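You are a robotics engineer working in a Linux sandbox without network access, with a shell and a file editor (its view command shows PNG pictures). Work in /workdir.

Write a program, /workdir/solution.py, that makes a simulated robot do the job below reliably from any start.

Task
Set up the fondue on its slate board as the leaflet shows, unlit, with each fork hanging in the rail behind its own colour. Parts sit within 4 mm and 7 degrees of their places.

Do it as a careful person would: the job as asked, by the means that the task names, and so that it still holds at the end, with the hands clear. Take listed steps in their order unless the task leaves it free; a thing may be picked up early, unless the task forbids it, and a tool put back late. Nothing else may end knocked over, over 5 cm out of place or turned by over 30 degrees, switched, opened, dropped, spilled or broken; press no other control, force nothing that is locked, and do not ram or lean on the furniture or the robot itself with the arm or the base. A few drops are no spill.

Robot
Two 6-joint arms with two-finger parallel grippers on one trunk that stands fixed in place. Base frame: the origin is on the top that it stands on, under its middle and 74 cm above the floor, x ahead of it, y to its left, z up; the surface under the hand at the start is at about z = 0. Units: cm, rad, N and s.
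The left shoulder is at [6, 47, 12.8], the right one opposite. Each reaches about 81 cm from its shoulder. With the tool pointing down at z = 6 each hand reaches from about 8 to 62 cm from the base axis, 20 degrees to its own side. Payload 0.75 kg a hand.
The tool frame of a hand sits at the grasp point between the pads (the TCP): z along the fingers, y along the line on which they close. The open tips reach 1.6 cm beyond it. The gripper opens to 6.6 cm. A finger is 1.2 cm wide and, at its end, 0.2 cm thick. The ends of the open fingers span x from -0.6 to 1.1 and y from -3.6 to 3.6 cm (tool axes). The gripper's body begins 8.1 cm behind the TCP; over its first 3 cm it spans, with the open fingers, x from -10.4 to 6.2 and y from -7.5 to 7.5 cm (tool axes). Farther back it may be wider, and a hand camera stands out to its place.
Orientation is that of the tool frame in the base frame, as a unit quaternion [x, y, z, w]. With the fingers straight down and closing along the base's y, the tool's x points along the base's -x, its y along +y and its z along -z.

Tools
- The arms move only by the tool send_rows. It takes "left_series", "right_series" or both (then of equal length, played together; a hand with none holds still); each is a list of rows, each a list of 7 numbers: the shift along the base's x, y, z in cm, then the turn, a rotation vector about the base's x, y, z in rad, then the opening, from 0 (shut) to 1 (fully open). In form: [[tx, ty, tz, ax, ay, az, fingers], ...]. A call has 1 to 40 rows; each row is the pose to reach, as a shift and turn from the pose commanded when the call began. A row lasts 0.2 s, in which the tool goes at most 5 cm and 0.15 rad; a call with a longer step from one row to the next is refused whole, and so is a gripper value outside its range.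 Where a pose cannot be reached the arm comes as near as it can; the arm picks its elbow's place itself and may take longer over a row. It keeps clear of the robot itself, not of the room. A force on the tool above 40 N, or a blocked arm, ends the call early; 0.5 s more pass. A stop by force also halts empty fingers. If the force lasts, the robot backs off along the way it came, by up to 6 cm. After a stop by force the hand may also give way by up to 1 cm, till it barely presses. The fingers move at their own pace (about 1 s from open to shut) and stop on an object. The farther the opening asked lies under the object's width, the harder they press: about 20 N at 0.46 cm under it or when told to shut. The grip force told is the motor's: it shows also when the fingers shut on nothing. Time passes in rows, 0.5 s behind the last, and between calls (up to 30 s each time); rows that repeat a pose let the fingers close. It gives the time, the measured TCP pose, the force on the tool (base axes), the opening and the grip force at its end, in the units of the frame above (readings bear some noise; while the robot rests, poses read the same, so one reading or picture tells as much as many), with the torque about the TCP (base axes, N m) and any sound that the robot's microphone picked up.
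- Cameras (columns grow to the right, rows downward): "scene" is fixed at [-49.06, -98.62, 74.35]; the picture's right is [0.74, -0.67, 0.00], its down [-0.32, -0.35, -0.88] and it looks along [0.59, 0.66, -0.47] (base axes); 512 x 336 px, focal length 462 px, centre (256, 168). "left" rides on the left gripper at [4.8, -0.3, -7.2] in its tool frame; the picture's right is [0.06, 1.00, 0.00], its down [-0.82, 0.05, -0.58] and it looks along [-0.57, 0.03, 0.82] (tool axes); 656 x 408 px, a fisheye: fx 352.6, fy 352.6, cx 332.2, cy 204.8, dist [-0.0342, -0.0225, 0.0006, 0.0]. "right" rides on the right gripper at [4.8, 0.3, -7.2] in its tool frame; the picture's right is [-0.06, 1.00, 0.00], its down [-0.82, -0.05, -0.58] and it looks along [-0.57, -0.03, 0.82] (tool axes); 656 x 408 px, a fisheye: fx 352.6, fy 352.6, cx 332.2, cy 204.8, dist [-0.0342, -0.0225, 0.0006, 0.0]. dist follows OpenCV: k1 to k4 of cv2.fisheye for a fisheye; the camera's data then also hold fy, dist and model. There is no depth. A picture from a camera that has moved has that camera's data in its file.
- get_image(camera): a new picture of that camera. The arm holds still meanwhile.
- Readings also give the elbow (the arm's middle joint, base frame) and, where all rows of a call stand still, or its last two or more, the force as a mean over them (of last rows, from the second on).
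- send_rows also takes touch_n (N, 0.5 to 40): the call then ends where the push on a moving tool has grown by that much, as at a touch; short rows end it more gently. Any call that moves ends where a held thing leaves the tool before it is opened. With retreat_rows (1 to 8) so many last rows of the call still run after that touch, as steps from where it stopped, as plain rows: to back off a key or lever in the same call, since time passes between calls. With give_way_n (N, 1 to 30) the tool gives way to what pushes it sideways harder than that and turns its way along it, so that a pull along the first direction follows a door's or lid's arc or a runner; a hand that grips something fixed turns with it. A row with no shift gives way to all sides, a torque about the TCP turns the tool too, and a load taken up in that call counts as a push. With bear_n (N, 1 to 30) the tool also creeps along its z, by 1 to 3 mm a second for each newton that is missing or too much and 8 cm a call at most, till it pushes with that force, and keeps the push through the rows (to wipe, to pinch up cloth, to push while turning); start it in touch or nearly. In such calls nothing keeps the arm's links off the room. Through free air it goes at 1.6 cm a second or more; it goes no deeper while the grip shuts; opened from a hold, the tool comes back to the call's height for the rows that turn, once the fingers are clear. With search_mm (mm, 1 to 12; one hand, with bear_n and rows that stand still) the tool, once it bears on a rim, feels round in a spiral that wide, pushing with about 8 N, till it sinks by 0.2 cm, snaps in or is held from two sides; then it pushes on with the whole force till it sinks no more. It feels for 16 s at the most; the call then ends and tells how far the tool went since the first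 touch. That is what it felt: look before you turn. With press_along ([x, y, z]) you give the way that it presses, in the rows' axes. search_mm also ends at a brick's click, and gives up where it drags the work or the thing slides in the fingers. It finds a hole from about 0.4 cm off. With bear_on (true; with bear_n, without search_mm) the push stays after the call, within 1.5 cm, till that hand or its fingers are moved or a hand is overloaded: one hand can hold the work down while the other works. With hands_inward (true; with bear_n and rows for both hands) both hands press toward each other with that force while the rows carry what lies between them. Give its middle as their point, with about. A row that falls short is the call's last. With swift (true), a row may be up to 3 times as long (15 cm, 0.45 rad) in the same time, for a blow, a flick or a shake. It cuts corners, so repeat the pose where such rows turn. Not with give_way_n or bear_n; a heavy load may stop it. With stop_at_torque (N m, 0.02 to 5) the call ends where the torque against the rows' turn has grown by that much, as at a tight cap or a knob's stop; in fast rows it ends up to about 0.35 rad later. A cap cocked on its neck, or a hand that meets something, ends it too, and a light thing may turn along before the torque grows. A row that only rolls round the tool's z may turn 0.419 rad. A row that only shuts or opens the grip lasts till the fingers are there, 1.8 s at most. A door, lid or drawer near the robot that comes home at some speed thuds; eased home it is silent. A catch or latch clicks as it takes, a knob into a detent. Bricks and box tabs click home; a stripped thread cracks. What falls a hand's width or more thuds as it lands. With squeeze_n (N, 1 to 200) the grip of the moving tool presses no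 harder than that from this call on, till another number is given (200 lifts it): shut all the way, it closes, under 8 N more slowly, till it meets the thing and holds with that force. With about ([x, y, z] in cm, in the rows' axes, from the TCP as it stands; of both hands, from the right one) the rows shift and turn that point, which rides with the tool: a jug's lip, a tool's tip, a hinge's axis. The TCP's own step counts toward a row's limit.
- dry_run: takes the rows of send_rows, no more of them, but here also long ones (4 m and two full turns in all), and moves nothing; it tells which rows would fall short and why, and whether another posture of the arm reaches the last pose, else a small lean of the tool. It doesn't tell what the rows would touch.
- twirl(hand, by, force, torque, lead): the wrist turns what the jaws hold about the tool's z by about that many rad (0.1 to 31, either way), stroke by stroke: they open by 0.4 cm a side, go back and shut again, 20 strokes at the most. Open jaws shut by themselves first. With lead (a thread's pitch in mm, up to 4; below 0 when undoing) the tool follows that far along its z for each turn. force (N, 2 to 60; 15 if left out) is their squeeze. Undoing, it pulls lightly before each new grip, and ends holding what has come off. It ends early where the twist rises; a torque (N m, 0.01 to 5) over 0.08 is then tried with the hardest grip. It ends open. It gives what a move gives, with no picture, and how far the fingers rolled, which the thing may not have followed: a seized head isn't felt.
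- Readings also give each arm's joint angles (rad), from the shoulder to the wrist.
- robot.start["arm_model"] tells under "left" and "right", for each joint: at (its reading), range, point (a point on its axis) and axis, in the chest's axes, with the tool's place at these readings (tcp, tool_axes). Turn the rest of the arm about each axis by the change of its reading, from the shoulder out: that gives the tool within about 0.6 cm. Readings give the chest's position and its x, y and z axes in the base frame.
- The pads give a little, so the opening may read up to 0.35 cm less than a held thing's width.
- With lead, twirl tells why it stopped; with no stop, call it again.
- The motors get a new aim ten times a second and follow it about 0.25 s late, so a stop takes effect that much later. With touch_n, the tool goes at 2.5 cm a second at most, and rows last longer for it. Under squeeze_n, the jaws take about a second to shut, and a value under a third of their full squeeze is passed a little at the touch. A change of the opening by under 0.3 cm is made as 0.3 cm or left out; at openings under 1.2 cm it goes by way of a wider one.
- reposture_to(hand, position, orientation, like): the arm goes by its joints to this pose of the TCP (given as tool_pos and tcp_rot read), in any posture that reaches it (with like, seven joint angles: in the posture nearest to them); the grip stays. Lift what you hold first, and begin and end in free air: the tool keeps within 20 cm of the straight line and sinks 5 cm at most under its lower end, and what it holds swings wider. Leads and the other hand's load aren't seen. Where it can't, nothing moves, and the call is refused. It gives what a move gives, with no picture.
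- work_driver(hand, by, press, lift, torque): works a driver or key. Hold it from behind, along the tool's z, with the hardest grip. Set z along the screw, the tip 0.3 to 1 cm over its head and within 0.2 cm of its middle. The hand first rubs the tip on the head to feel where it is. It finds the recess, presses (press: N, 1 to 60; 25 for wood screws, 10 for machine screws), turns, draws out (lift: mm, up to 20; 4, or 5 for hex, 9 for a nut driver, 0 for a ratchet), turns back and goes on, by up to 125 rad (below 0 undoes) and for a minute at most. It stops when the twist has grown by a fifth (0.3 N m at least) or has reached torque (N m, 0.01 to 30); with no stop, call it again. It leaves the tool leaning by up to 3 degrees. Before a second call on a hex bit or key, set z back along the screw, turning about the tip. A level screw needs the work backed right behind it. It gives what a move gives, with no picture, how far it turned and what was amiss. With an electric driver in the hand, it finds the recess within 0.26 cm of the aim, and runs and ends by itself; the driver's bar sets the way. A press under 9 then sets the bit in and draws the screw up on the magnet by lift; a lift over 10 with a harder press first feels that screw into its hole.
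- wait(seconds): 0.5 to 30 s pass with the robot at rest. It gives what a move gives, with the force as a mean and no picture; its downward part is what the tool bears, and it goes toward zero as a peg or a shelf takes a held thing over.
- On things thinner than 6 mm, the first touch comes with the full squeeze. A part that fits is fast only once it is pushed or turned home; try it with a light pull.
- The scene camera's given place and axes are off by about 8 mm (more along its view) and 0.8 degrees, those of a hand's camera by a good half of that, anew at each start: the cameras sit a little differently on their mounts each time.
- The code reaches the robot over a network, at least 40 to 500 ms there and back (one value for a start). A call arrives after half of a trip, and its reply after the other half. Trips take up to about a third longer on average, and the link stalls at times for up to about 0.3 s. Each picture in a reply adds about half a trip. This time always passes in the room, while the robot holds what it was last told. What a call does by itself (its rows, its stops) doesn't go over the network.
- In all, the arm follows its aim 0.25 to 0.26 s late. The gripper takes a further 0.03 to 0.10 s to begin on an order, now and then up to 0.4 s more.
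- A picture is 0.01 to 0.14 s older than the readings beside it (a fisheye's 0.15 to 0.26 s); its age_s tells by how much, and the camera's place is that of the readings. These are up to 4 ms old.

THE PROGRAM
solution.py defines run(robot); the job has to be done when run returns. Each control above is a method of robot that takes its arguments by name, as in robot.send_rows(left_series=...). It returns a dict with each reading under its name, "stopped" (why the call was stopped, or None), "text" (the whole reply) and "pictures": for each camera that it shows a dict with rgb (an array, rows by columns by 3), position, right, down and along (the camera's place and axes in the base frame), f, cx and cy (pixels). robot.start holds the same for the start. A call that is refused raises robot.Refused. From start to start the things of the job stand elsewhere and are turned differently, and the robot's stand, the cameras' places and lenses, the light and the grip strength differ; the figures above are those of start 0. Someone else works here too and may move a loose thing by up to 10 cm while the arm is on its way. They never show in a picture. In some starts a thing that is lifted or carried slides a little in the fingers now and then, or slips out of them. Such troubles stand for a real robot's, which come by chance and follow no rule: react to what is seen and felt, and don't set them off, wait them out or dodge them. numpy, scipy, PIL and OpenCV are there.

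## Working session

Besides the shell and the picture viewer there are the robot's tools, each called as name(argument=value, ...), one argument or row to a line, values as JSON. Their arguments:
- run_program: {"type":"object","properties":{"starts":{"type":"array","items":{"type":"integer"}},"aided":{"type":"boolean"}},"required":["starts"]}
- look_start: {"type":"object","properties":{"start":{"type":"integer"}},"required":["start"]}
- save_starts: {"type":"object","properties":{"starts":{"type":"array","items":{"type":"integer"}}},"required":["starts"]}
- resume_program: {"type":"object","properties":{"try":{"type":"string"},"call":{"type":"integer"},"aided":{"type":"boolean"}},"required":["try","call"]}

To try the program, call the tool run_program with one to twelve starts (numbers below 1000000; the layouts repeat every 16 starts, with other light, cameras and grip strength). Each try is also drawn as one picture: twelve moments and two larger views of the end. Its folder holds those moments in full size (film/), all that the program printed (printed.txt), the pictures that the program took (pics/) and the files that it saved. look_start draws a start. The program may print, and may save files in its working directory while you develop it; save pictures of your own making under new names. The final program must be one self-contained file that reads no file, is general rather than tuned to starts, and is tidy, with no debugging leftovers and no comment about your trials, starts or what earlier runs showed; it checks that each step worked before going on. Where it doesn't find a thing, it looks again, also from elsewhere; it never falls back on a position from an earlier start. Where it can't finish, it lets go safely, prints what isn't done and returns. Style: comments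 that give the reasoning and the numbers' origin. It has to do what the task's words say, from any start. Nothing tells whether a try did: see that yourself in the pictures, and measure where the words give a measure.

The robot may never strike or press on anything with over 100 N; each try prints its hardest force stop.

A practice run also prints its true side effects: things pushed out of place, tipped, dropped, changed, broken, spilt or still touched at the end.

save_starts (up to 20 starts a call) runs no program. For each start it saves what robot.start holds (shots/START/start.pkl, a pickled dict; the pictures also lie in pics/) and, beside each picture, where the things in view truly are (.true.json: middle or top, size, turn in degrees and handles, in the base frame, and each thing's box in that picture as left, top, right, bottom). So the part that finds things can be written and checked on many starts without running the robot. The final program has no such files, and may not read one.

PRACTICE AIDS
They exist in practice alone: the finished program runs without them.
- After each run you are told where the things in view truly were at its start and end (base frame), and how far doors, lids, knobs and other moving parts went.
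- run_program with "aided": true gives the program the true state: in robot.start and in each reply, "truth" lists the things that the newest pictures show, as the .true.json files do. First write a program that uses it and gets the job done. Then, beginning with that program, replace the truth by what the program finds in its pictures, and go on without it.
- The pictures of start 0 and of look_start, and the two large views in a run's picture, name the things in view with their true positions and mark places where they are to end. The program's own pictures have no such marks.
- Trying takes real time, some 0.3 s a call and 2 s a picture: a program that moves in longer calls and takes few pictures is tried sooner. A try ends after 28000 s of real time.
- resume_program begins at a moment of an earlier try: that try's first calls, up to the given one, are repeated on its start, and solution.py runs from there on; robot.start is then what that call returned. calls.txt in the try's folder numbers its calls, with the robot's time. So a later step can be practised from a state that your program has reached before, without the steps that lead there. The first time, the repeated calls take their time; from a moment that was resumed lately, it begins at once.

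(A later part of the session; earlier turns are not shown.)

```bash
cd /workdir && sed -n 1801,2170p solution.py
```

```text
    return costs


class Site:
    """A place where a part is or may be left, with each arm's costs by bearing (rows) and grip (columns).
    An arm's failures add to its costs by chance, so that the same move is not tried over and over."""

    def __init__(self, bench, part, pose):
        self.part, self.pose, self.costs = part, pose, {}
        tools = (pose @ turn("z", BEARINGS)[:, None] @ part.grips).reshape(-1, 4, 4)
        for arm in bench.arms:
            costs = hand_costs(bench, arm, part, tools, depth_at(bench, part, pose), [s.at(pose) for s in part.solids])
            costs += max(part.failures.count(arm) - 1, 0) * CHANCE.uniform(1.5, 2.5, len(costs))
            self.costs[arm] = costs.reshape(len(BEARINGS), -1) + part.grip_costs / 2

    def move_to(self, there, turns, turned=0):
        """The cheapest move to another site. The part starts turned by so many of the BEARINGS,
        and may end turned by any of turns."""
        part, best = self.part, Move(np.inf)
        for (arm, costs), k in itertools.product(self.costs.items(), turns):
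            total = (np.roll(costs, -turned, 0) + np.roll(there.costs[arm], -k, 0))[::part.grip_step]
            b, g = np.unravel_index(total.argmin(), total.shape)
            if total[b, g] < best.cost:
                grip = turn("z", BEARINGS[b * part.grip_step]) @ part.grips[g]
                best = Move(total[b, g], arm, grip, there.pose @ turn("z", BEARINGS[k]))
        return best


def depth_at(bench, part, pose):
    """How far a part has to rise from there to come free."""
    x, y, z = point(inv(bench.board.pose), pose[:3, 3])
    sunk = z > RAIL_TOP - 1 if isinstance(part, Fork) else np.hypot(x, y - BURNER_Y) < 2
    return part.depth if sunk else 0.0


def free_spots(bench, part, lying=np.eye(4)):
    """Places on the table with room for a part however it is turned: where it is, or where both arms reach."""
    places = grid(np.arange(14, 44, 3.0), span(39, 3.0))
    spots = shift(*np.vstack([part.pose[:2, 3], places[np.argsort(np.hypot(*(places - (22, 0)).T))]]).T)
    spun = np.vstack(carry(turn("z", BEARINGS[::3]) @ lying, part.balls))
    return spots[gap(carry(spots, spun), bench.solids([part])[1:]) > 1.5][:4]


def stopovers(bench, part):
    """Where a part can be left for a change of grip or of hands: a fork in any free hole of the
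    rail, anything else on the table."""
    if isinstance(part, Fork):
        holes = [bench.board.pose @ niche for niche in part.niches]
        return [pose for pose in holes if gap(carry(pose, part.balls[-3:]), bench.solids([part])) > 1]
    poses = list(free_spots(bench, part))
    if part.on_side is not None and lean(part.pose) > 1.2:
        spots = free_spots(bench, part, part.on_side)[::2]
        poses += [spot @ turn("z", a) @ part.on_side for spot in spots for a in BEARINGS[::2]]
    return poses


def plan(bench, part):
    """The next move for a part: straight to its seat where one grip serves both ends, else to a
    stopover. Where the rail is in the way, a lying fork is taken with the hand rolled about it."""
    home = Site(bench, part, bench.board.pose @ part.seat)
    lying = isinstance(part, Fork) and lean(part.pose) > 1
    best, betweens = Move(np.inf), None
    for roll in (0.0, 0.2, -0.2, 0.32, -0.32, 0.5, -0.5) if lying else (0.0,):
        here = Site(bench, part, part.pose @ turn("z", roll))
        moves = [here.move_to(home, part.alike)]
        if moves[0].cost > EASY:
            betweens = betweens or [Site(bench, part, pose) for pose in stopovers(bench, part)]
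            for between in betweens:
                for k in part.alike if lean(between.pose) > 1 else range(len(BEARINGS)):
                    first = here.move_to(between, [k])
                    moves.append(first._replace(cost=first.cost + between.move_to(home, part.alike, k).cost + 1))
        moves = [move._replace(cost=move.cost + 30 * roll ** 2, roll=roll) for move in moves]
        best = min(best, *moves, key=lambda move: move.cost)
        if best.cost < EASY + 30 * roll ** 2:
            break
    if best.arm is None:
        bench.lose(part)  # perhaps it has been seen wrongly
        raise Trouble(f"neither hand can take the {part.name} to its place")
    return best


def destination(bench, arm, setbacks):
    """Where to take a load as it now sits in the hand: after one setback to its seat if that can be
    reached, after two to a stopover, and after more to the table."""
    part, turns = arm.load, turn("z", BEARINGS)
    seat = bench.board.pose @ part.seat
    choices = [seat @ turns[part.alike]] if setbacks < 2 else []
    if setbacks < 3:
        choices += [pose @ turns for pose in stopovers(bench, part) if not np.allclose(pose, seat)]
    for lying in part.lyings:
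        ways = (turns[:, None] @ lying @ turns[::6]).reshape(-1, 4, 4)
        choices += [spot @ ways for spot in free_spots(bench, part, lying)]
    for poses in choices:
        costs = hand_costs(bench, arm, part, poses @ inv(arm.hold), depth_at(bench, part, poses[0]))
        if costs.min() < np.inf:
            return poses[costs.argmin()]
    raise Trouble(f"there is nowhere to leave the {part.name}")


# ---------------------------------------------------------------------------------------------
# Taking a part and putting it down
# ---------------------------------------------------------------------------------------------

PUSH = 0.7  # cm of extra lag, some 5 N on these soft arms, tell that the load bears on something


class Hands:
    """One hand carries a part while the other is parked or looks on."""

    def __init__(self, bench, eyes):
        self.bench, self.eyes = bench, eyes

    def pick(self, part, move):
        """Close in with two looks on the way, grip, check the grip by its width, and lift the part clear."""
        bench, arm, planned = self.bench, move.arm, part.pose
        grip = turn("z", move.roll) @ move.grip
        bench.park(arm.other)
        arm.set_opening(part.opening)
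        bench.travel(arm, arm.chain.joints(planned @ grip @ shift(z=-FAR)))
        for distance in (FAR, NEAR):
            arm.settle(part.pose @ grip @ shift(z=-distance),
                       across=0.03 * distance, height=0.08 * distance, angle=0.03, tries=5)
            self.eyes.confirm(part, arm.picture())
            change = to_step(inv(planned) @ part.pose)
            if np.linalg.norm(change[3:]) > 1.5 or np.linalg.norm(change[:3]) > 0.2:
                bench.lose(part)
                raise Trouble(f"the {part.name} has been moved")
        tool, arm.at_part = part.pose @ grip, True
        arm.glide(tool @ shift(z=-NEAR), tool, 4)
        arm.settle(tool, across=0.12, height=0.12, angle=0.03, tries=4)
        part.handled = True
        arm.set_opening(0.0)
        if not -0.45 < arm.opening - part.width < 0.5:
            raise Trouble(f"the fingers have not closed on the {part.name}")
        arm.load, arm.held_width, arm.at_part = part, arm.opening, False
        arm.hold = inv(arm.tool) @ tool @ inv(move.grip)
        arm.hold[1, 3] -= point(arm.hold @ move.grip, PINCH)[1]  # the closing fingers have centred it
        depth = depth_at(bench, part, part.pose)
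        tool = arm.tool
        if depth:
            arm.glide(tool, shift(z=depth) @ tool, 3 + int(depth / 2))
        arm.glide(shift(z=depth) @ tool, shift(z=depth + HOVER) @ tool, 3)

    def watch(self, arm, part, goal):
        """Two pictures of a part at its seat, by the other hand. The hand that has brought it is too
        near to see enough of it, or of the board."""
        eyes = self.eyes
        bulk = np.vstack(arm.balls(arm.chain.joints(goal @ inv(arm.hold) @ shift(z=(0, -NEAR))), part.opening))
        if isinstance(part, Fork):  # the rail round its hole, and its whole length
            distance, targets = 17, [*apply(goal, [2 * UP, 0.3 * UP, *ring_of_points(2.5, 0.3, 3)]),
                                     *apply(part.pose, np.outer((-5, 0, 6), UP))]
        else:
            radius = np.hypot(*part.balls[0, :2]) + 2
            distance = 16 + radius
            targets = apply(part.pose, [part.level * UP, *ring_of_points(radius, part.level - 1.2, 8)])
        views = []
        for taken in range(4):
            if len(views) < 2 and (views or taken < 2):
                for view in eyes.look_at(arm.other, part, targets, distance, part.elevation, bulk, views):
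                    # In the end only the board counts, but on the way in a part has to meet its true seat.
                    good = eyes.register(view)
                    if part.landmark and (arm.load or not good):
                        good = eyes.register(view, part.landmark)
                    views += [view] * good
        if not views:
            self.bench.board.lost = True
            raise Trouble("the board is not where it was")
        if len(views) < 2:
            raise Trouble(f"there is no clear view of the {part.name}")
        return views

    def lower(self, arm, goal, depth):
        """Sink the load until it is home or bears on something, then take the push off again. The force
        readings drown in the joints' friction, so a touch is told by the steps that the load fails to follow."""
        part, owed = arm.load, 0.0
        free = arm.aim @ inv(arm.tool)
        for _ in range(50):
            above = part.pose[2, 3] - goal[2, 3]
            threading = 2.4 < above < depth - 1.6  # only a fork's thin shaft is in the hole
            frame = arm.hold @ shift(z=np.clip(-above, max(part.nose[2, 3], -depth), 0))
            twist, offset = arm.miss(goal, frame)
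            if owed > (2.0 if threading else PUSH) or above < (0.2 if owed else 0.03):
                break
            step = 0.9 if threading else min(0.3, above + 0.05)
            arm.correct(frame, 0.4 * twist * (owed < 0.2), (*0.5 * offset[:2], -step))
            sunk = above - (part.pose[2, 3] - goal[2, 3])
            owed = owed + step - sunk if sunk < 0.4 * step else 0.0
            if not owed:
                free = arm.aim @ inv(arm.tool)
        if owed > 0.3:
            arm.steer(free @ arm.tool)
        return above

    def insert(self, arm, goal, depth):
        """Measure the load just over its seat and lower it; if it catches on the rim, lift it and measure anew."""
        part = arm.load
        entry = shift(z=depth) @ goal @ part.nose
        for tries in range(8):
            arm.settle(shift(z=1.2) @ entry, arm.hold @ part.nose, across=0.2, height=0.4, angle=0.03, tries=5)
            before = part.pose @ part.nose
            self.eyes.measure_hold(arm, self.watch(arm, part, goal))
            surprise = np.linalg.norm((part.pose @ part.nose - before)[:3, 3])
            if surprise > 2.0:
                raise Trouble(f"the {part.name} has shifted in the fingers")
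            if surprise > 0.8:
                continue
            arm.settle(shift(z=0.35) @ entry, arm.hold @ part.nose, across=0.05, height=0.15, tries=8)
            above = self.lower(arm, goal, depth)
            # Half way in it has passed the rim. If it keeps stopping just short of that, its height is misjudged.
            if above < min(0.5 * depth, 1.8) + 0.03 * tries:
                return
            arm.glide(arm.tool, shift(z=max(depth - above, 0) + 1) @ arm.tool, 1 + int(max(depth - above, 0)))
        raise Trouble(f"the {part.name} does not go in")

    def place(self, arm, goal):
        """Carry the load to a seat or a stopover, set it down, let go, and look whether it stands as it should."""
        bench, part = self.bench, arm.load
        depth = depth_at(bench, part, goal)
        bench.park(arm.other)
        bench.travel(arm, arm.chain.joints(shift(z=depth + HOVER) @ goal @ inv(arm.hold)))
        if depth:
            self.insert(arm, goal, depth)
        else:
            arm.settle(shift(z=1.5) @ goal, arm.hold, across=0.3, height=0.4, angle=0.03, tries=5)
            self.lower(arm, goal, depth)
        arm.load, arm.at_part = None, True
        arm.set_opening(part.opening)
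        drop = part.pose[2, 3] - goal[2, 3]
        if isinstance(part, Fork) and depth and drop > 0.3:
            # It had caught on its ferrule and may have turned as it slid home; a pinch squares it again.
            arm.settle(goal, arm.hold, across=0.1, tries=4)
            arm.set_opening(0.0)
            arm.set_opening(part.opening)
        self.withdraw(arm)
        part.lost = True  # until it has been seen
        if depth:
            views = [view for view in map(Arm.picture, bench.arms) if self.eyes.register(view)]
            if not (views and self.eyes.inspect(part, goal, views)):
                self.eyes.inspect(part, goal, self.watch(arm, part, goal))
        self.eyes.used.clear()

    def give_up(self, arm):
        """With no way left to a free place, rest the load on whatever is under it and let go."""
        part = arm.load
        if part:
            try:
                self.lower(arm, shift(z=-20) @ part.pose, 0.0)
            finally:
                arm.load, arm.at_part, part.lost = None, True, True
            self.withdraw(arm)

    def withdraw(self, arm):
        """Get a hand out into the free: backward and open if it is empty, straight up with a load."""
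        if arm.overstretched:
            arm.bend_elbow()
        tool, part, at_part, arm.at_part = arm.tool, arm.load, arm.at_part, False
        if part:
            rises = shift(z=np.arange(part.depth + HOVER + 1))
            room = np.minimum(gap(carry(rises @ part.pose, part.balls), self.bench.solids([part])), HOVER - 1)
            arm.glide(tool, rises[room.argmax()] @ tool, room.argmax())
        elif arm.grip == 0 and not at_part:  # its load has slipped out, and may stand just below
            arm.glide(tool, shift(z=HOVER) @ tool, 2)
            arm.set_opening(FULL_OPENING)
        elif at_part:
            if arm.grip == 0:
                arm.set_opening(arm.opening + 2.0)
            arm.glide(tool, tool @ shift(z=-NEAR), 4)
            arm.glide(tool @ shift(z=-NEAR), tool @ shift(z=-FAR), 1)


# ---------------------------------------------------------------------------------------------
# The job
# ---------------------------------------------------------------------------------------------

class Job:
    """Takes the parts in turn, and starts a step anew, with a fresh look, whenever it has failed."""

    def __init__(self, robot):
        self.bench = Bench(robot)
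        self.eyes = Eyes(self.bench)
        self.hands = Hands(self.bench, self.eyes)
        self.forks = [part for part in self.bench.parts if isinstance(part, Fork)]
        self.stack = [part for part in self.bench.parts if not isinstance(part, Fork)]
        self.setbacks = 0  # since the last grip

    def seated(self, part):
        """The task allows 4 mm and 7 degrees; a quarter of that is kept back for the error of measuring."""
        if part.lost or self.bench.holder(part):
            return False
        error = inv(self.bench.board.pose @ part.seat) @ part.pose
        turned = abs(wrap(heading(error), part.period)) if part.period else 0.0
        return np.linalg.norm(error[:2, 3]) < 0.3 and abs(error[2, 3]) < 0.35 and lean(error) < 0.06 and turned < 0.09

    def attempt(self, step, *args):
        """Do a step and return whether it worked. If not, get the hands into the free."""
        try:
            step(*args)
            return True
        except (Trouble, ValueError) as trouble:  # the latter comes from a fit that has nothing to go on
            print(f"Setback: {trouble}.")
        if step != self.hands.withdraw:
            for arm in self.bench.arms:
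                self.attempt(self.hands.withdraw, arm)
        return False

    def advance(self, part):
        """One move of a part toward its seat. What will not go in as it is held is left somewhere and gripped anew."""
        bench = self.bench
        self.eyes.survey()
        for thing in (bench.board, part):
            if thing.lost:
                raise Trouble(f"the {thing.name} is nowhere in sight")
        arm = bench.holder(part)
        try:
            if arm:
                self.hands.place(arm, destination(bench, arm, self.setbacks))
            elif not self.seated(part):
                move = plan(bench, part)
                arm, self.setbacks = move.arm, 0
                self.hands.pick(part, move)
                self.hands.place(arm, move.goal)
        except Trouble:
            part.failures.append(arm)
            self.setbacks += 1
            raise

    def install(self, part):
        """Move a part until it is seated, and return whether it is. Either way the hands end empty."""
        for _ in range(12):
            if self.seated(part) or part.given_up or self.bench.board.given_up:
                break
            self.attempt(self.advance, part)
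        arm = self.bench.holder(part)
        if arm and not self.attempt(lambda: self.hands.place(arm, destination(self.bench, arm, 3))):
            self.attempt(self.hands.give_up, arm)
        return self.seated(part)

    def prepare(self):
        for step in (self.eyes.calibrate, self.eyes.survey):
            if not any(self.attempt(step) for _ in range(3)):
                return False
        self.bench.unexplored = []
        return True

    def set_up(self):
        """The forks go in from the far end of the rail on, so that none is in the way of the next.
        Each part of the stack needs the one below."""
        shoulder = point(inv(self.bench.board.pose), self.bench.arms[1].chain.shoulder)
        self.forks.sort(key=lambda fork: -np.linalg.norm(fork.seat[:3, 3] - shoulder))
        for fork in 2 * self.forks:  # one that has failed gets another turn when the others are out of its way
            self.install(fork)
        for part in self.stack:
            if not self.install(part):
                break

    def finish(self):
        for arm in 2 * self.bench.arms:
            self.attempt(self.bench.park, arm)
        missing = [part.name for part in self.bench.parts if not self.seated(part)]
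        print("Not in place: " + ", ".join(missing) + "." if missing else "The fondue is set up.")


def run(robot):
    job = Job(robot)
    if job.prepare():
        job.set_up()
    job.finish()
```

run_program(
  starts=[100,101,102,103,104,105,106,107,108,109,110,111],
)

```text
start 100: the program ran to its end; ended at 1374 s after 909 calls; force stops 0; side effects: none; picture: runs/033_start100/film.png
truly, at the start (base frame, cm): fondue board middle [41.5, -10.5, 6.3], turned -91.0 degrees; burner holder middle [19.6, -1.9, 1.1], turned -173.0 degrees; fuel tin middle [18.5, 11.6, 1.6], turned -99.0 degrees; flame regulator middle [18.7, -22.6, 0.9], turned -68.0 degrees; pot stand middle [29.5, 13.5, 3.5], turned -85.0 degrees; fondue pot middle [53.6, 22.6, 3.6], turned 152.0 degrees; splash guard middle [23.4, 29.8, 1.1], turned -12.0 degrees; fondue fork middle [41.5, -46.5, 1.8], turned -73.0 degrees; fondue fork middle [37.9, -34.4, 1.8], turned -73.0 degrees; fondue fork middle [43.9, -54.5, 1.8], turned -73.0 degrees; fondue fork middle [39.1, -38.4, 1.8], turned -73.0 degrees; fondue fork middle [42.7, -50.5, 1.8], turned -73.0 degrees; fondue fork middle [40.3, -42.4, 1.8], turned -73.0 degrees; fork rest middle [42.2, -44.1, 0.8], turned -73.0 degrees; leaflet middle [67.3, -36.3, 13.3], turned -90.0 degrees
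truly, at the end (base frame, cm): fondue board middle [41.6, -10.5, 6.3], turned -91.0 degrees; burner holder middle [39.3, -10.5, 2.5], turned 18.0 degrees; fuel tin middle [39.4, -10.5, 3.4], turned -170.0 degrees; flame regulator middle [36.8, -10.5, 5.0], turned 179.0 degrees; pot stand middle [39.4, -10.5, 4.9], turned -91.0 degrees; fondue pot middle [39.4, -10.5, 11.3], turned 88.0 degrees; splash guard middle [39.3, -10.5, 15.2], turned -104.0 degrees; fondue fork middle [50.1, -0.5, 11.3], turned -90.0 degrees; fondue fork middle [50.1, -4.5, 11.3], turned -90.0 degrees; fondue fork middle [50.0, -8.5, 11.3], turned -89.0 degrees; fondue fork middle [50.0, -12.5, 11.3], turned -90.0 degrees; fondue fork middle [49.9, -16.6, 11.3], turned -90.0 degrees; fondue fork middle [49.9, -20.6, 11.3], turned -90.0 degrees; fork rest middle [42.2, -44.1, 0.8], turned -73.0 degrees
Setback: the burner holder is not where it was.
Setback: the splash guard has slipped out.
The fondue is set up.

start 101: the program ran to its end; ended at 1313 s after 1032 calls; force stops 0; side effects: none; picture: runs/033_start101/film.png
truly, at the start (base frame, cm): fondue board middle [35.5, 5.5, 6.3], turned -89.0 degrees; burner holder middle [14.9, 8.8, 1.1], turned 106.0 degrees; fuel tin middle [17.5, 0.8, 1.6], turned -178.0 degrees; flame regulator middle [12.9, -7.9, 0.9], turned 171.0 degrees; pot stand middle [8.6, 21.2, 3.5], turned -101.0 degrees; fondue pot middle [46.8, 36.8, 3.6], turned -165.0 degrees; splash guard middle [27.9, 56.6, 1.1], turned 171.0 degrees; fondue fork middle [37.7, -27.9, 1.8], turned -91.0 degrees; fondue fork middle [37.9, -15.3, 1.8], turned -91.0 degrees; fondue fork middle [37.5, -36.3, 1.8], turned -91.0 degrees; fondue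 fork middle [37.8, -19.5, 1.8], turned -91.0 degrees; fondue fork middle [37.6, -32.1, 1.8], turned -91.0 degrees; fondue fork middle [37.7, -23.7, 1.8], turned -91.0 degrees; fork rest middle [39.0, -25.9, 0.8], turned -91.0 degrees; leaflet middle [64.0, -27.8, 13.3], turned -83.0 degrees
truly, at the end (base frame, cm): fondue board middle [35.5, 5.5, 6.3], turned -89.0 degrees; burner holder middle [33.4, 5.4, 2.5], turned 16.0 degrees; fuel tin middle [33.4, 5.3, 3.4], turned -6.0 degrees; flame regulator middle [30.7, 5.3, 5.0], turned -179.0 degrees; pot stand middle [33.3, 5.4, 4.9], turned 151.0 degrees; fondue pot middle [33.4, 5.4, 11.3], turned 92.0 degrees; splash guard middle [33.4, 5.4, 15.2], turned -144.0 degrees; fondue fork middle [43.7, 15.8, 11.3], turned -89.0 degrees; fondue fork middle [43.8, 11.7, 11.3], turned -89.0 degrees; fondue fork middle [43.9, 7.7, 11.3], turned -88.0 degrees; fondue fork middle [44.0, 3.7, 11.3], turned -88.0 degrees; fondue fork middle [44.1, -0.3, 11.3], turned -88.0 degrees; fondue fork middle [44.2, -4.2, 11.3], turned -88.0 degrees; fork rest middle [39.0, -25.8, 0.8], turned -91.0 degrees
The fondue is set up.

start 102: the program ran to its end; ended at 1232 s after 979 calls; force stops 0; side effects: none; picture: runs/033_start102/film.png
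truly, at the start (base frame, cm): fondue board middle [39.9, -3.5, 6.3], turned -91.0 degrees; burner holder middle [18.0, 10.2, 1.1], turned -14.0 degrees; fuel tin middle [14.7, -9.3, 1.6], turned 145.0 degrees; flame regulator middle [23.7, -7.3, 0.9], turned -88.0 degrees; pot stand middle [29.5, 19.5, 3.5], turned -91.0 degrees; fondue pot middle [48.6, 26.1, 3.6], turned -53.0 degrees; splash guard middle [27.2, 44.5, 1.1], turned 165.0 degrees; fondue fork middle [28.5, -38.3, 1.8], turned -71.0 degrees; fondue fork middle [24.3, -26.4, 1.8], turned -71.0 degrees; fondue fork middle [31.3, -46.2, 1.8], turned -71.0 degrees; fondue fork middle [25.7, -30.3, 1.8], turned -71.0 degrees; fondue fork middle [29.9, -42.2, 1.8], turned -71.0 degrees; fondue fork middle [27.1, -34.3, 1.8], turned -71.0 degrees; fork rest middle [29.0, -35.8, 0.8], turned -71.0 degrees; leaflet middle [65.0, -34.7, 13.3], turned -81.0 degrees
truly, at the end (base frame, cm): fondue board middle [39.9, -3.5, 6.3], turned -91.0 degrees; burner holder middle [37.7, -3.5, 2.5], turned -74.0 degrees; fuel tin middle [37.7, -3.6, 3.4], turned 30.0 degrees; flame regulator middle [35.2, -3.5, 5.0], turned 179.0 degrees; pot stand middle [37.7, -3.4, 4.9], turned 149.0 degrees; fondue pot middle [37.6, -3.4, 11.3], turned -91.0 degrees; splash guard middle [37.6, -3.3, 15.2], turned 13.0 degrees; fondue fork middle [48.4, 6.4, 11.3], turned -91.0 degrees; fondue fork middle [48.4, 2.4, 11.3], turned -91.0 degrees; fondue fork middle [48.4, -1.6, 11.3], turned -91.0 degrees; fondue fork middle [48.3, -5.6, 11.3], turned -91.0 degrees; fondue fork middle [48.2, -9.6, 11.3], turned -91.0 degrees; fondue fork middle [48.2, -13.6, 11.3], turned -91.0 degrees; fork rest middle [29.0, -35.8, 0.8],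 turned -71.0 degrees
The fondue is set up.

start 103: the program ran to its end; ended at 1307 s after 1027 calls; force stops 0; side effects: none; picture: runs/033_start103/film.png
truly, at the start (base frame, cm): fondue board middle [37.5, 6.2, 6.3], turned -90.0 degrees; burner holder middle [13.9, 8.8, 1.1], turned -151.0 degrees; fuel tin middle [21.9, 18.2, 1.6], turned 137.0 degrees; flame regulator middle [14.6, -3.1, 0.9], turned 172.0 degrees; pot stand middle [30.2, 34.2, 3.5], turned -176.0 degrees; fondue pot middle [48.5, 40.4, 3.6], turned -62.0 degrees; splash guard middle [27.5, 53.8, 1.1], turned -74.0 degrees; fondue fork middle [29.9, -26.0, 1.8], turned -97.0 degrees; fondue fork middle [31.5, -13.5, 1.8], turned -97.0 degrees; fondue fork middle [28.9, -34.4, 1.8], turned -97.0 degrees; fondue fork middle [31.0, -17.7, 1.8], turned -97.0 degrees; fondue fork middle [29.4, -30.2, 1.8], turned -97.0 degrees; fondue fork middle [30.4, -21.9, 1.8], turned -97.0 degrees; fork rest middle [31.5, -24.1, 0.8], turned -97.0 degrees; leaflet middle [54.1, -32.9, 13.3], turned -88.0 degrees
truly, at the end (base frame, cm): fondue board middle [37.5, 6.2, 6.3], turned -90.0 degrees; burner holder middle [35.3, 6.1, 2.5], turned -31.0 degrees; fuel tin middle [35.2, 6.1, 3.4], turned 52.0 degrees; flame regulator middle [32.7, 6.1, 5.0], turned -180.0 degrees; pot stand middle [35.3, 6.2, 4.9], turned 30.0 degrees; fondue pot middle [35.3, 6.3, 11.3], turned -90.0 degrees; splash guard middle [35.3, 6.2, 15.2], turned -28.0 degrees; fondue fork middle [45.8, 16.3, 11.3], turned -90.0 degrees; fondue fork middle [45.8, 12.2, 11.3], turned -90.0 degrees; fondue fork middle [45.9, 8.3, 11.3], turned -90.0 degrees; fondue fork middle [46.0, 4.2, 11.3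], turned -90.0 degrees; fondue fork middle [46.0, 0.2, 11.3], turned -90.0 degrees; fondue fork middle [45.9, -3.8, 11.3], turned -90.0 degrees; leaflet middle [54.1, -32.9, 13.3], turned -88.0 degrees; fork rest middle [31.5, -24.1, 0.8], turned -97.0 degrees
The fondue is set up.

start 104: the program ran to its end; ended at 1346 s after 1033 calls; force stops 0; side effects: none; picture: runs/033_start104/film.png
truly, at the start (base frame, cm): fondue board middle [51.8, 0.7, 6.3], turned -9.0 degrees; burner holder middle [35.0, 22.3, 1.1], turned -3.0 degrees; fuel tin middle [21.2, -4.1, 1.6], turned 64.0 degrees; flame regulator middle [21.0, -25.6, 0.9], turned -82.0 degrees; pot stand middle [22.5, 20.0, 3.5], turned -115.0 degrees; fondue pot middle [54.9, 28.2, 3.6], turned -71.0 degrees; splash guard middle [28.5, 42.6, 1.1], turned 41.0 degrees; fondue fork middle [34.7, -38.7, 1.8], turned -96.0 degrees; fondue fork middle [36.1, -26.2, 1.8], turned -96.0 degrees; fondue fork middle [33.7, -47.0, 1.8], turned -96.0 degrees; fondue fork middle [35.6, -30.3, 1.8], turned -96.0 degrees; fondue fork middle [34.2, -42.9, 1.8], turned -96.0 degrees; fondue fork middle [35.2, -34.5, 1.8], turned -96.0 degrees; fork rest middle [36.2, -36.8, 0.8], turned -96.0 degrees; leaflet middle [58.7, -36.3, 13.3], turned -98.0 degrees
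truly, at the end (base frame, cm): fondue board middle [51.8, 0.7, 6.3], turned -9.0 degrees; burner holder middle [51.5, -1.4, 2.5], turned 108.0 degrees; fuel tin middle [51.4, -1.4, 3.4], turned -29.0 degrees; flame regulator middle [50.9, -4.1, 5.0], turned -99.0 degrees; pot stand middle [51.5, -1.5, 4.9], turned -9.0 degrees; fondue pot middle [51.5, -1.5, 11.3], turned -10.0 degrees; splash guard middle [51.6, -1.6, 15.2], turned -59.0 degrees; fondue fork middle [43.3, 10.6, 11.3], turned -9.0 degrees; fondue fork middle [47.2, 9.9, 11.3], turned -9.0 degrees; fondue fork middle [51.1, 9.3, 11.3], turned -10.0 degrees; fondue fork middle [55.1, 8.7, 11.3], turned -10.0 degrees; fondue fork middle [59.1, 8.1, 11.3], turned -10.0 degrees; fondue fork middle [63.0, 7.4, 11.3], turned -10.0 degrees; fork rest middle [36.3, -36.7, 0.8], turned -96.0 degrees; leaflet middle [58.7, -36.3, 13.3], turned -98.0 degrees
Setback: the splash guard is not where it was.
The fondue is set up.

start 105: the program ran to its end; ended at 1302 s after 1062 calls; force stops 0; side effects: none; picture: runs/033_start105/film.png
truly, at the start (base frame, cm): fondue board middle [41.9, 5.3, 6.3], turned -91.0 degrees; burner holder middle [17.3, 12.9, 1.1], turned 148.0 degrees; fuel tin middle [14.7, 28.7, 1.6], turned -1.0 degrees; flame regulator middle [23.1, 1.3, 0.9], turned 139.0 degrees; pot stand middle [26.8, 27.9, 3.5], turned -86.0 degrees; fondue pot middle [66.1, 22.0, 3.6], turned 28.0 degrees; splash guard middle [38.6, 54.1, 1.1], turned -180.0 degrees; fondue fork middle [25.2, -27.3, 1.8], turned -112.0 degrees; fondue fork middle [30.0, -15.6, 1.8], turned -112.0 degrees; fondue fork middle [22.0, -35.0, 1.8], turned -112.0 degrees; fondue fork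 middle [28.4, -19.5, 1.8], turned -112.0 degrees; fondue fork middle [23.6, -31.1, 1.8], turned -112.0 degrees; fondue fork middle [26.8, -23.4, 1.8], turned -112.0 degrees; fork rest middle [27.2, -25.8, 0.8], turned -112.0 degrees; leaflet middle [67.1, -21.1, 13.3], turned -81.0 degrees
truly, at the end (base frame, cm): fondue board middle [41.9, 5.3, 6.3], turned -91.0 degrees; burner holder middle [39.7, 5.2, 2.5], turned 72.0 degrees; fuel tin middle [39.6, 5.3, 3.4], turned -73.0 degrees; flame regulator middle [37.0, 5.4, 5.0], turned 179.0 degrees; pot stand middle [39.7, 5.3, 4.9], turned 149.0 degrees; fondue pot middle [39.8, 5.3, 11.3], turned 91.0 degrees; splash guard middle [39.8, 5.2, 15.2], turned -1.0 degrees; fondue fork middle [50.5, 15.1, 11.3], turned -92.0 degrees; fondue fork middle [50.5, 11.1, 11.3], turned -92.0 degrees; fondue fork middle [50.3, 7.1, 11.3], turned -92.0 degrees; fondue fork middle [50.3, 3.1, 11.3], turned -91.0 degrees; fondue fork middle [50.2, -0.9, 11.3], turned -91.0 degrees; fondue fork middle [50.1, -4.9, 11.3], turned -91.0 degrees; fork rest middle [27.2, -25.8, 0.8], turned -112.0 degrees
The fondue is set up.

start 106: the program ran to its end; ended at 1456 s after 896 calls; force stops 0; side effects: none; picture: runs/033_start106/film.png
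truly, at the start (base frame, cm): fondue board middle [41.9, -3.4, 6.3], turned -91.0 degrees; burner holder middle [18.5, 2.2, 1.1], turned -172.0 degrees; fuel tin middle [16.0, -10.0, 1.6], turned 160.0 degrees; flame regulator middle [24.8, -15.9, 0.9], turned -80.0 degrees; pot stand middle [22.5, 23.1, 3.5], turned -178.0 degrees; fondue pot middle [54.3, 24.9, 3.6], turned -28.0 degrees; splash guard middle [25.2, 44.7, 1.1], turned -86.0 degrees; fondue fork middle [35.0, -38.4, 1.8], turned -123.0 degrees; fondue fork middle [41.7, -27.8, 1.8], turned -123.0 degrees; fondue fork middle [30.5, -45.5, 1.8], turned -123.0 degrees; fondue fork middle [39.5, -31.3, 1.8], turned -123.0 degrees; fondue fork middle [32.7, -41.9, 1.8], turned -123.0 degrees; fondue fork middle [37.2, -34.8, 1.8], turned -123.0 degrees; fork rest middle [37.2, -37.3, 0.8], turned -123.0 degrees; leaflet middle [69.0, -28.6, 13.3], turned -101.0 degrees
truly, at the end (base frame, cm): fondue board middle [41.9, -3.4, 6.3], turned -91.0 degrees; burner holder middle [39.7, -3.4, 2.5], turned 158.0 degrees; fuel tin middle [39.6, -3.5, 3.4], turned 45.0 degrees; flame regulator middle [37.0, -3.3, 5.0], turned 179.0 degrees; pot stand middle [39.8, -3.4, 4.9], turned 29.0 degrees; fondue pot middle [39.7, -3.4, 11.3], turned -92.0 degrees; splash guard middle [39.7, -3.4, 15.2], turned -25.0 degrees; fondue fork middle [50.5, 6.3, 11.3], turned -91.0 degrees; fondue fork middle [50.4, 2.4, 11.3], turned -91.0 degrees; fondue fork middle [50.4, -1.6, 11.3], turned -91.0 degrees; fondue fork middle [50.2, -5.7, 11.3], turned -92.0 degrees; fondue fork middle [50.2, -9.6, 11.3], turned -91.0 degrees; fondue fork middle [50.1, -13.7, 11.3], turned -92.0 degrees; fork rest middle [37.2, -37.3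, 0.8], turned -123.0 degrees
The fondue is set up.

start 107: the program ran to its end; ended at 1382 s after 1126 calls; force stops 0; side effects: none; picture: runs/033_start107/film.png
truly, at the start (base frame, cm): fondue board middle [37.2, 2.0, 6.3], turned -92.0 degrees; burner holder middle [13.4, 17.6, 1.1], turned 117.0 degrees; fuel tin middle [17.1, -0.3, 1.6], turned 175.0 degrees; flame regulator middle [10.3, -15.6, 0.9], turned -91.0 degrees; pot stand middle [21.9, 29.7, 3.5], turned -96.0 degrees; fondue pot middle [46.1, 33.2, 3.6], turned 156.0 degrees; splash guard middle [22.9, 50.9, 1.1], turned -141.0 degrees; fondue fork middle [30.7, -31.0, 1.8], turned -120.0 degrees; fondue fork middle [37.0, -20.1, 1.8], turned -120.0 degrees; fondue fork middle [26.5, -38.3, 1.8], turned -120.0 degrees; fondue fork middle [34.9, -23.7, 1.8], turned -120.0 degrees; fondue fork middle [28.6, -34.6, 1.8], turned -120.0 degrees; fondue fork middle [32.8, -27.4, 1.8], turned -120.0 degrees; fork rest middle [32.9, -29.8, 0.8], turned -120.0 degrees; leaflet middle [63.5, -21.1, 13.3], turned -80.0 degrees
truly, at the end (base frame, cm): fondue board middle [37.2, 2.0, 6.3], turned -92.0 degrees; burner holder middle [35.0, 2.0, 2.5], turned 38.0 degrees; fuel tin middle [35.0, 2.0, 3.4], turned -124.0 degrees; flame regulator middle [32.3, 2.1, 5.0], turned 178.0 degrees; pot stand middle [35.0, 2.0, 4.9], turned 147.0 degrees; fondue pot middle [34.9, 2.0, 11.3], turned 87.0 degrees; splash guard middle [34.9, 2.0, 15.2], turned -66.0 degrees; fondue fork middle [45.9, 11.7, 11.3], turned -92.0 degrees; fondue fork middle [45.8, 7.7, 11.3], turned -92.0 degrees; fondue fork middle [45.6, 3.7, 11.3], turned -92.0 degrees; fondue fork middle [45.5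, -0.3, 11.3], turned -92.0 degrees; fondue fork middle [28.6, -34.6, 1.8], turned -120.0 degrees; fondue fork middle [45.2, -8.3, 11.3], turned -91.0 degrees; fork rest middle [32.9, -29.8, 0.8], turned -120.0 degrees
Setback: the burner holder is not where it was.
Not in place: white fork.

start 108: the program ran to its end; ended at 1478 s after 920 calls; force stops 0; side effects: none; picture: runs/033_start108/film.png
truly, at the start (base frame, cm): fondue board middle [36.9, -9.4, 6.3], turned -91.0 degrees; burner holder middle [14.3, -3.6, 1.1], turned -102.0 degrees; fuel tin middle [17.7, -13.5, 1.6], turned 103.0 degrees; flame regulator middle [16.8, -23.3, 0.9], turned -10.0 degrees; pot stand middle [24.7, 14.4, 3.5], turned -97.0 degrees; fondue pot middle [43.1, 18.5, 3.6], turned -1.0 degrees; splash guard middle [33.0, 39.7, 1.1], turned -42.0 degrees; fondue fork middle [33.0, -43.7, 1.8], turned -82.0 degrees; fondue fork middle [31.3, -31.2, 1.8], turned -82.0 degrees; fondue fork middle [34.2, -52.0, 1.8], turned -82.0 degrees; fondue fork middle [31.9, -35.4, 1.8], turned -82.0 degrees; fondue fork middle [33.6, -47.8, 1.8], turned -82.0 degrees; fondue fork middle [32.4, -39.5, 1.8], turned -82.0 degrees; fork rest middle [34.0, -41.4, 0.8], turned -82.0 degrees; leaflet middle [64.4, -39.7, 13.3], turned -102.0 degrees
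truly, at the end (base frame, cm): fondue board middle [36.9, -9.4, 6.3], turned -91.0 degrees; burner holder middle [34.7, -9.3, 2.5], turned 107.0 degrees; fuel tin middle [34.7, -9.3, 3.4], turned -178.0 degrees; flame regulator middle [32.2, -9.3, 5.0], turned 179.0 degrees; pot stand middle [34.8, -9.4, 4.9], turned -90.0 degrees; fondue pot middle [34.8, -9.3, 11.3], turned -92.0 degrees; splash guard middle [34.8, -9.4, 15.2], turned 2.0 degrees; fondue fork middle [45.4, 0.5, 11.3], turned -91.0 degrees; fondue fork middle [45.4, -3.5, 11.3], turned -91.0 degrees; fondue fork middle [45.3, -7.5, 11.3], turned -91.0 degrees; fondue fork middle [45.3, -11.5, 11.3], turned -91.0 degrees; fondue fork middle [45.3, -15.5, 11.3], turned -91.0 degrees; fondue fork middle [45.3, -19.5, 11.3], turned -91.0 degrees; fork rest middle [34.0, -41.4, 0.8], turned -82.0 degrees; leaflet middle [64.4, -39.7, 13.3], turned -102.0 degrees
Setback: the flame regulator has slipped out.
The fondue is set up.

start 109: the program ran to its end; ended at 1648 s after 1115 calls; force stops 0; side effects: none; picture: runs/033_start109/film.png
truly, at the start (base frame, cm): fondue board middle [46.8, -1.2, 6.3], turned -174.0 degrees; burner holder middle [25.0, -3.7, 1.1], turned -98.0 degrees; fuel tin middle [21.1, 18.6, 1.6], turned 103.0 degrees; flame regulator middle [14.2, 3.0, 0.9], turned -110.0 degrees; pot stand middle [33.9, 21.9, 3.5], turned 119.0 degrees; fondue pot middle [52.9, 22.9, 3.6], turned -65.0 degrees; splash guard middle [28.2, 40.0, 1.1], turned 103.0 degrees; fondue fork middle [26.5, -33.0, 1.8], turned -84.0 degrees; fondue fork middle [25.3, -20.4, 1.8], turned -84.0 degrees; fondue fork middle [27.3, -41.3, 1.8], turned -84.0 degrees;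 fondue fork middle [25.7, -24.6, 1.8], turned -84.0 degrees; fondue fork middle [26.9, -37.2, 1.8], turned -84.0 degrees; fondue fork middle [26.1, -28.8, 1.8], turned -84.0 degrees; fork rest middle [27.6, -30.8, 0.8], turned -84.0 degrees; leaflet middle [57.3, -40.1, 13.3], turned -90.0 degrees
truly, at the end (base frame, cm): fondue board middle [46.8, -1.2, 6.3], turned -174.0 degrees; burner holder middle [46.6, 1.0, 2.5], turned -62.0 degrees; flame regulator middle [46.2, 3.7, 4.9], turned 96.0 degrees; pot stand middle [46.5, 1.0, 4.9], turned 66.0 degrees; fondue pot middle [46.5, 1.0, 11.3], turned 6.0 degrees; splash guard middle [46.5, 1.1, 15.2], turned -28.0 degrees; fondue fork middle [57.7, -8.4, 11.3], turned 6.0 degrees; fondue fork middle [53.6, -8.9, 11.3], turned 7.0 degrees; fondue fork middle [49.7, -9.3, 11.3], turned 7.0 degrees; fondue fork middle [45.7, -9.8, 11.3], turned 6.0 degrees; fondue fork middle [41.7, -10.2, 11.3], turned 6.0 degrees; fondue fork middle [37.7, -10.7, 11.3], turned 6.0 degrees; fork rest middle [27.6, -30.8, 0.8], turned -84.0 degrees; leaflet middle [57.3, -40.1, 13.3], turned -90.0 degrees
Setback: the right arm was stopped.
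Setback: the pot stand has slipped out.
The fondue is set up.

start 110: the program ran to its end; ended at 1654 s after 1168 calls; force stops 0; side effects: none; picture: runs/033_start110/film.png
truly, at the start (base frame, cm): fondue board middle [41.4, -1.5, 6.3], turned -94.0 degrees; burner holder middle [14.7, -12.8, 1.1], turned 95.0 degrees; fuel tin middle [25.6, -0.9, 1.6], turned -95.0 degrees; flame regulator middle [16.0, -1.4, 0.9], turned -109.0 degrees; pot stand middle [18.2, 18.7, 3.5], turned 27.0 degrees; fondue pot middle [49.9, 29.4, 3.6], turned 20.0 degrees; splash guard middle [28.1, 41.1, 1.1], turned -48.0 degrees; fondue fork middle [28.7, -37.2, 1.8], turned -106.0 degrees; fondue fork middle [32.1, -25.1, 1.8], turned -106.0 degrees; fondue fork middle [26.4, -45.3, 1.8], turned -106.0 degrees; fondue fork middle [30.9, -29.1, 1.8], turned -106.0 degrees; fondue fork middle [27.5, -41.2, 1.8], turned -106.0 degrees; fondue fork middle [29.8, -33.2, 1.8], turned -106.0 degrees; fork rest middle [30.5, -35.5, 0.8], turned -106.0 degrees; leaflet middle [67.4, -35.3, 13.3], turned -86.0 degrees
truly, at the end (base frame, cm): fondue board middle [48.4, 3.8, 6.3], turned -93.0 degrees; burner holder middle [46.3, 4.0, 2.5], turned 120.0 degrees; fuel tin middle [46.3, 4.0, 3.4], turned -105.0 degrees; flame regulator middle [43.8, 4.0, 5.0], turned 177.0 degrees; pot stand middle [46.2, 4.0, 4.9], turned 147.0 degrees; fondue pot middle [46.2, 4.1, 11.3], turned -93.0 degrees; splash guard middle [46.2, 4.1, 15.2], turned 39.0 degrees; fondue fork middle [57.3, 13.4, 11.3], turned -93.0 degrees; fondue fork middle [57.1, 9.3, 11.3], turned -93.0 degrees; fondue fork middle [56.9, 5.4, 11.3], turned -93.0 degrees; fondue fork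 middle [56.6, 1.3, 11.3], turned -93.0 degrees; fondue fork middle [56.4, -2.6, 11.3], turned -93.0 degrees; fondue fork middle [56.2, -6.6, 11.3], turned -93.0 degrees; fork rest middle [30.5, -35.5, 0.8], turned -106.0 degrees
The fondue is set up.

start 111: the program ran to its end; ended at 1291 s after 899 calls; force stops 0; side effects: none; picture: runs/033_start111/film.png
truly, at the start (base frame, cm): fondue board middle [44.0, 4.1, 6.3], turned 177.0 degrees; burner holder middle [16.4, 11.1, 1.1], turned 20.0 degrees; fuel tin middle [21.0, -0.3, 1.6], turned 24.0 degrees; flame regulator middle [37.3, -13.0, 0.9], turned 8.0 degrees; pot stand middle [26.7, 25.0, 3.5], turned -89.0 degrees; fondue pot middle [47.8, 31.6, 3.6], turned -151.0 degrees; splash guard middle [26.9, 45.3, 1.1], turned 72.0 degrees; fondue fork middle [31.6, -33.4, 1.8], turned -85.0 degrees; fondue fork middle [30.5, -20.8, 1.8], turned -85.0 degrees; fondue fork middle [32.3, -41.8, 1.8], turned -85.0 degrees; fondue fork middle [30.9, -25.0, 1.8], turned -85.0 degrees; fondue fork middle [31.9, -37.6, 1.8], turned -85.0 degrees; fondue fork middle [31.2, -29.2, 1.8], turned -85.0 degrees; fork rest middle [32.7, -31.2, 0.8], turned -85.0 degrees; leaflet middle [58.9, -31.5, 13.3], turned -98.0 degrees
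truly, at the end (base frame, cm): fondue board middle [44.0, 4.1, 6.3], turned 177.0 degrees; burner holder middle [44.0, 6.3, 2.5], turned 152.0 degrees; fuel tin middle [44.1, 6.3, 3.4], turned 40.0 degrees; flame regulator middle [44.2, 8.9, 5.0], turned 87.0 degrees; pot stand middle [44.0, 6.3, 4.9], turned 57.0 degrees; fondue pot middle [43.9, 6.3, 11.3], turned 175.0 degrees; splash guard middle [43.8, 6.2, 15.2], turned 160.0 degrees; fondue fork middle [53.5, -4.8, 11.3], turned -3.0 degrees; fondue fork middle [49.5, -4.6, 11.3], turned -3.0 degrees; fondue fork middle [45.5, -4.4, 11.3], turned -3.0 degrees; fondue fork middle [41.5, -4.2, 11.3], turned -3.0 degrees; fondue fork middle [37.5, -4.0, 11.3], turned -3.0 degrees; fondue fork middle [33.6, -3.8, 11.3], turned -3.0 degrees; fork rest middle [32.7, -31.2, 0.8], turned -85.0 degrees; leaflet middle [58.9, -31.5, 13.3], turned -98.0 degrees
Setback: the fondue pot is not where it was.
The fondue is set up.
```

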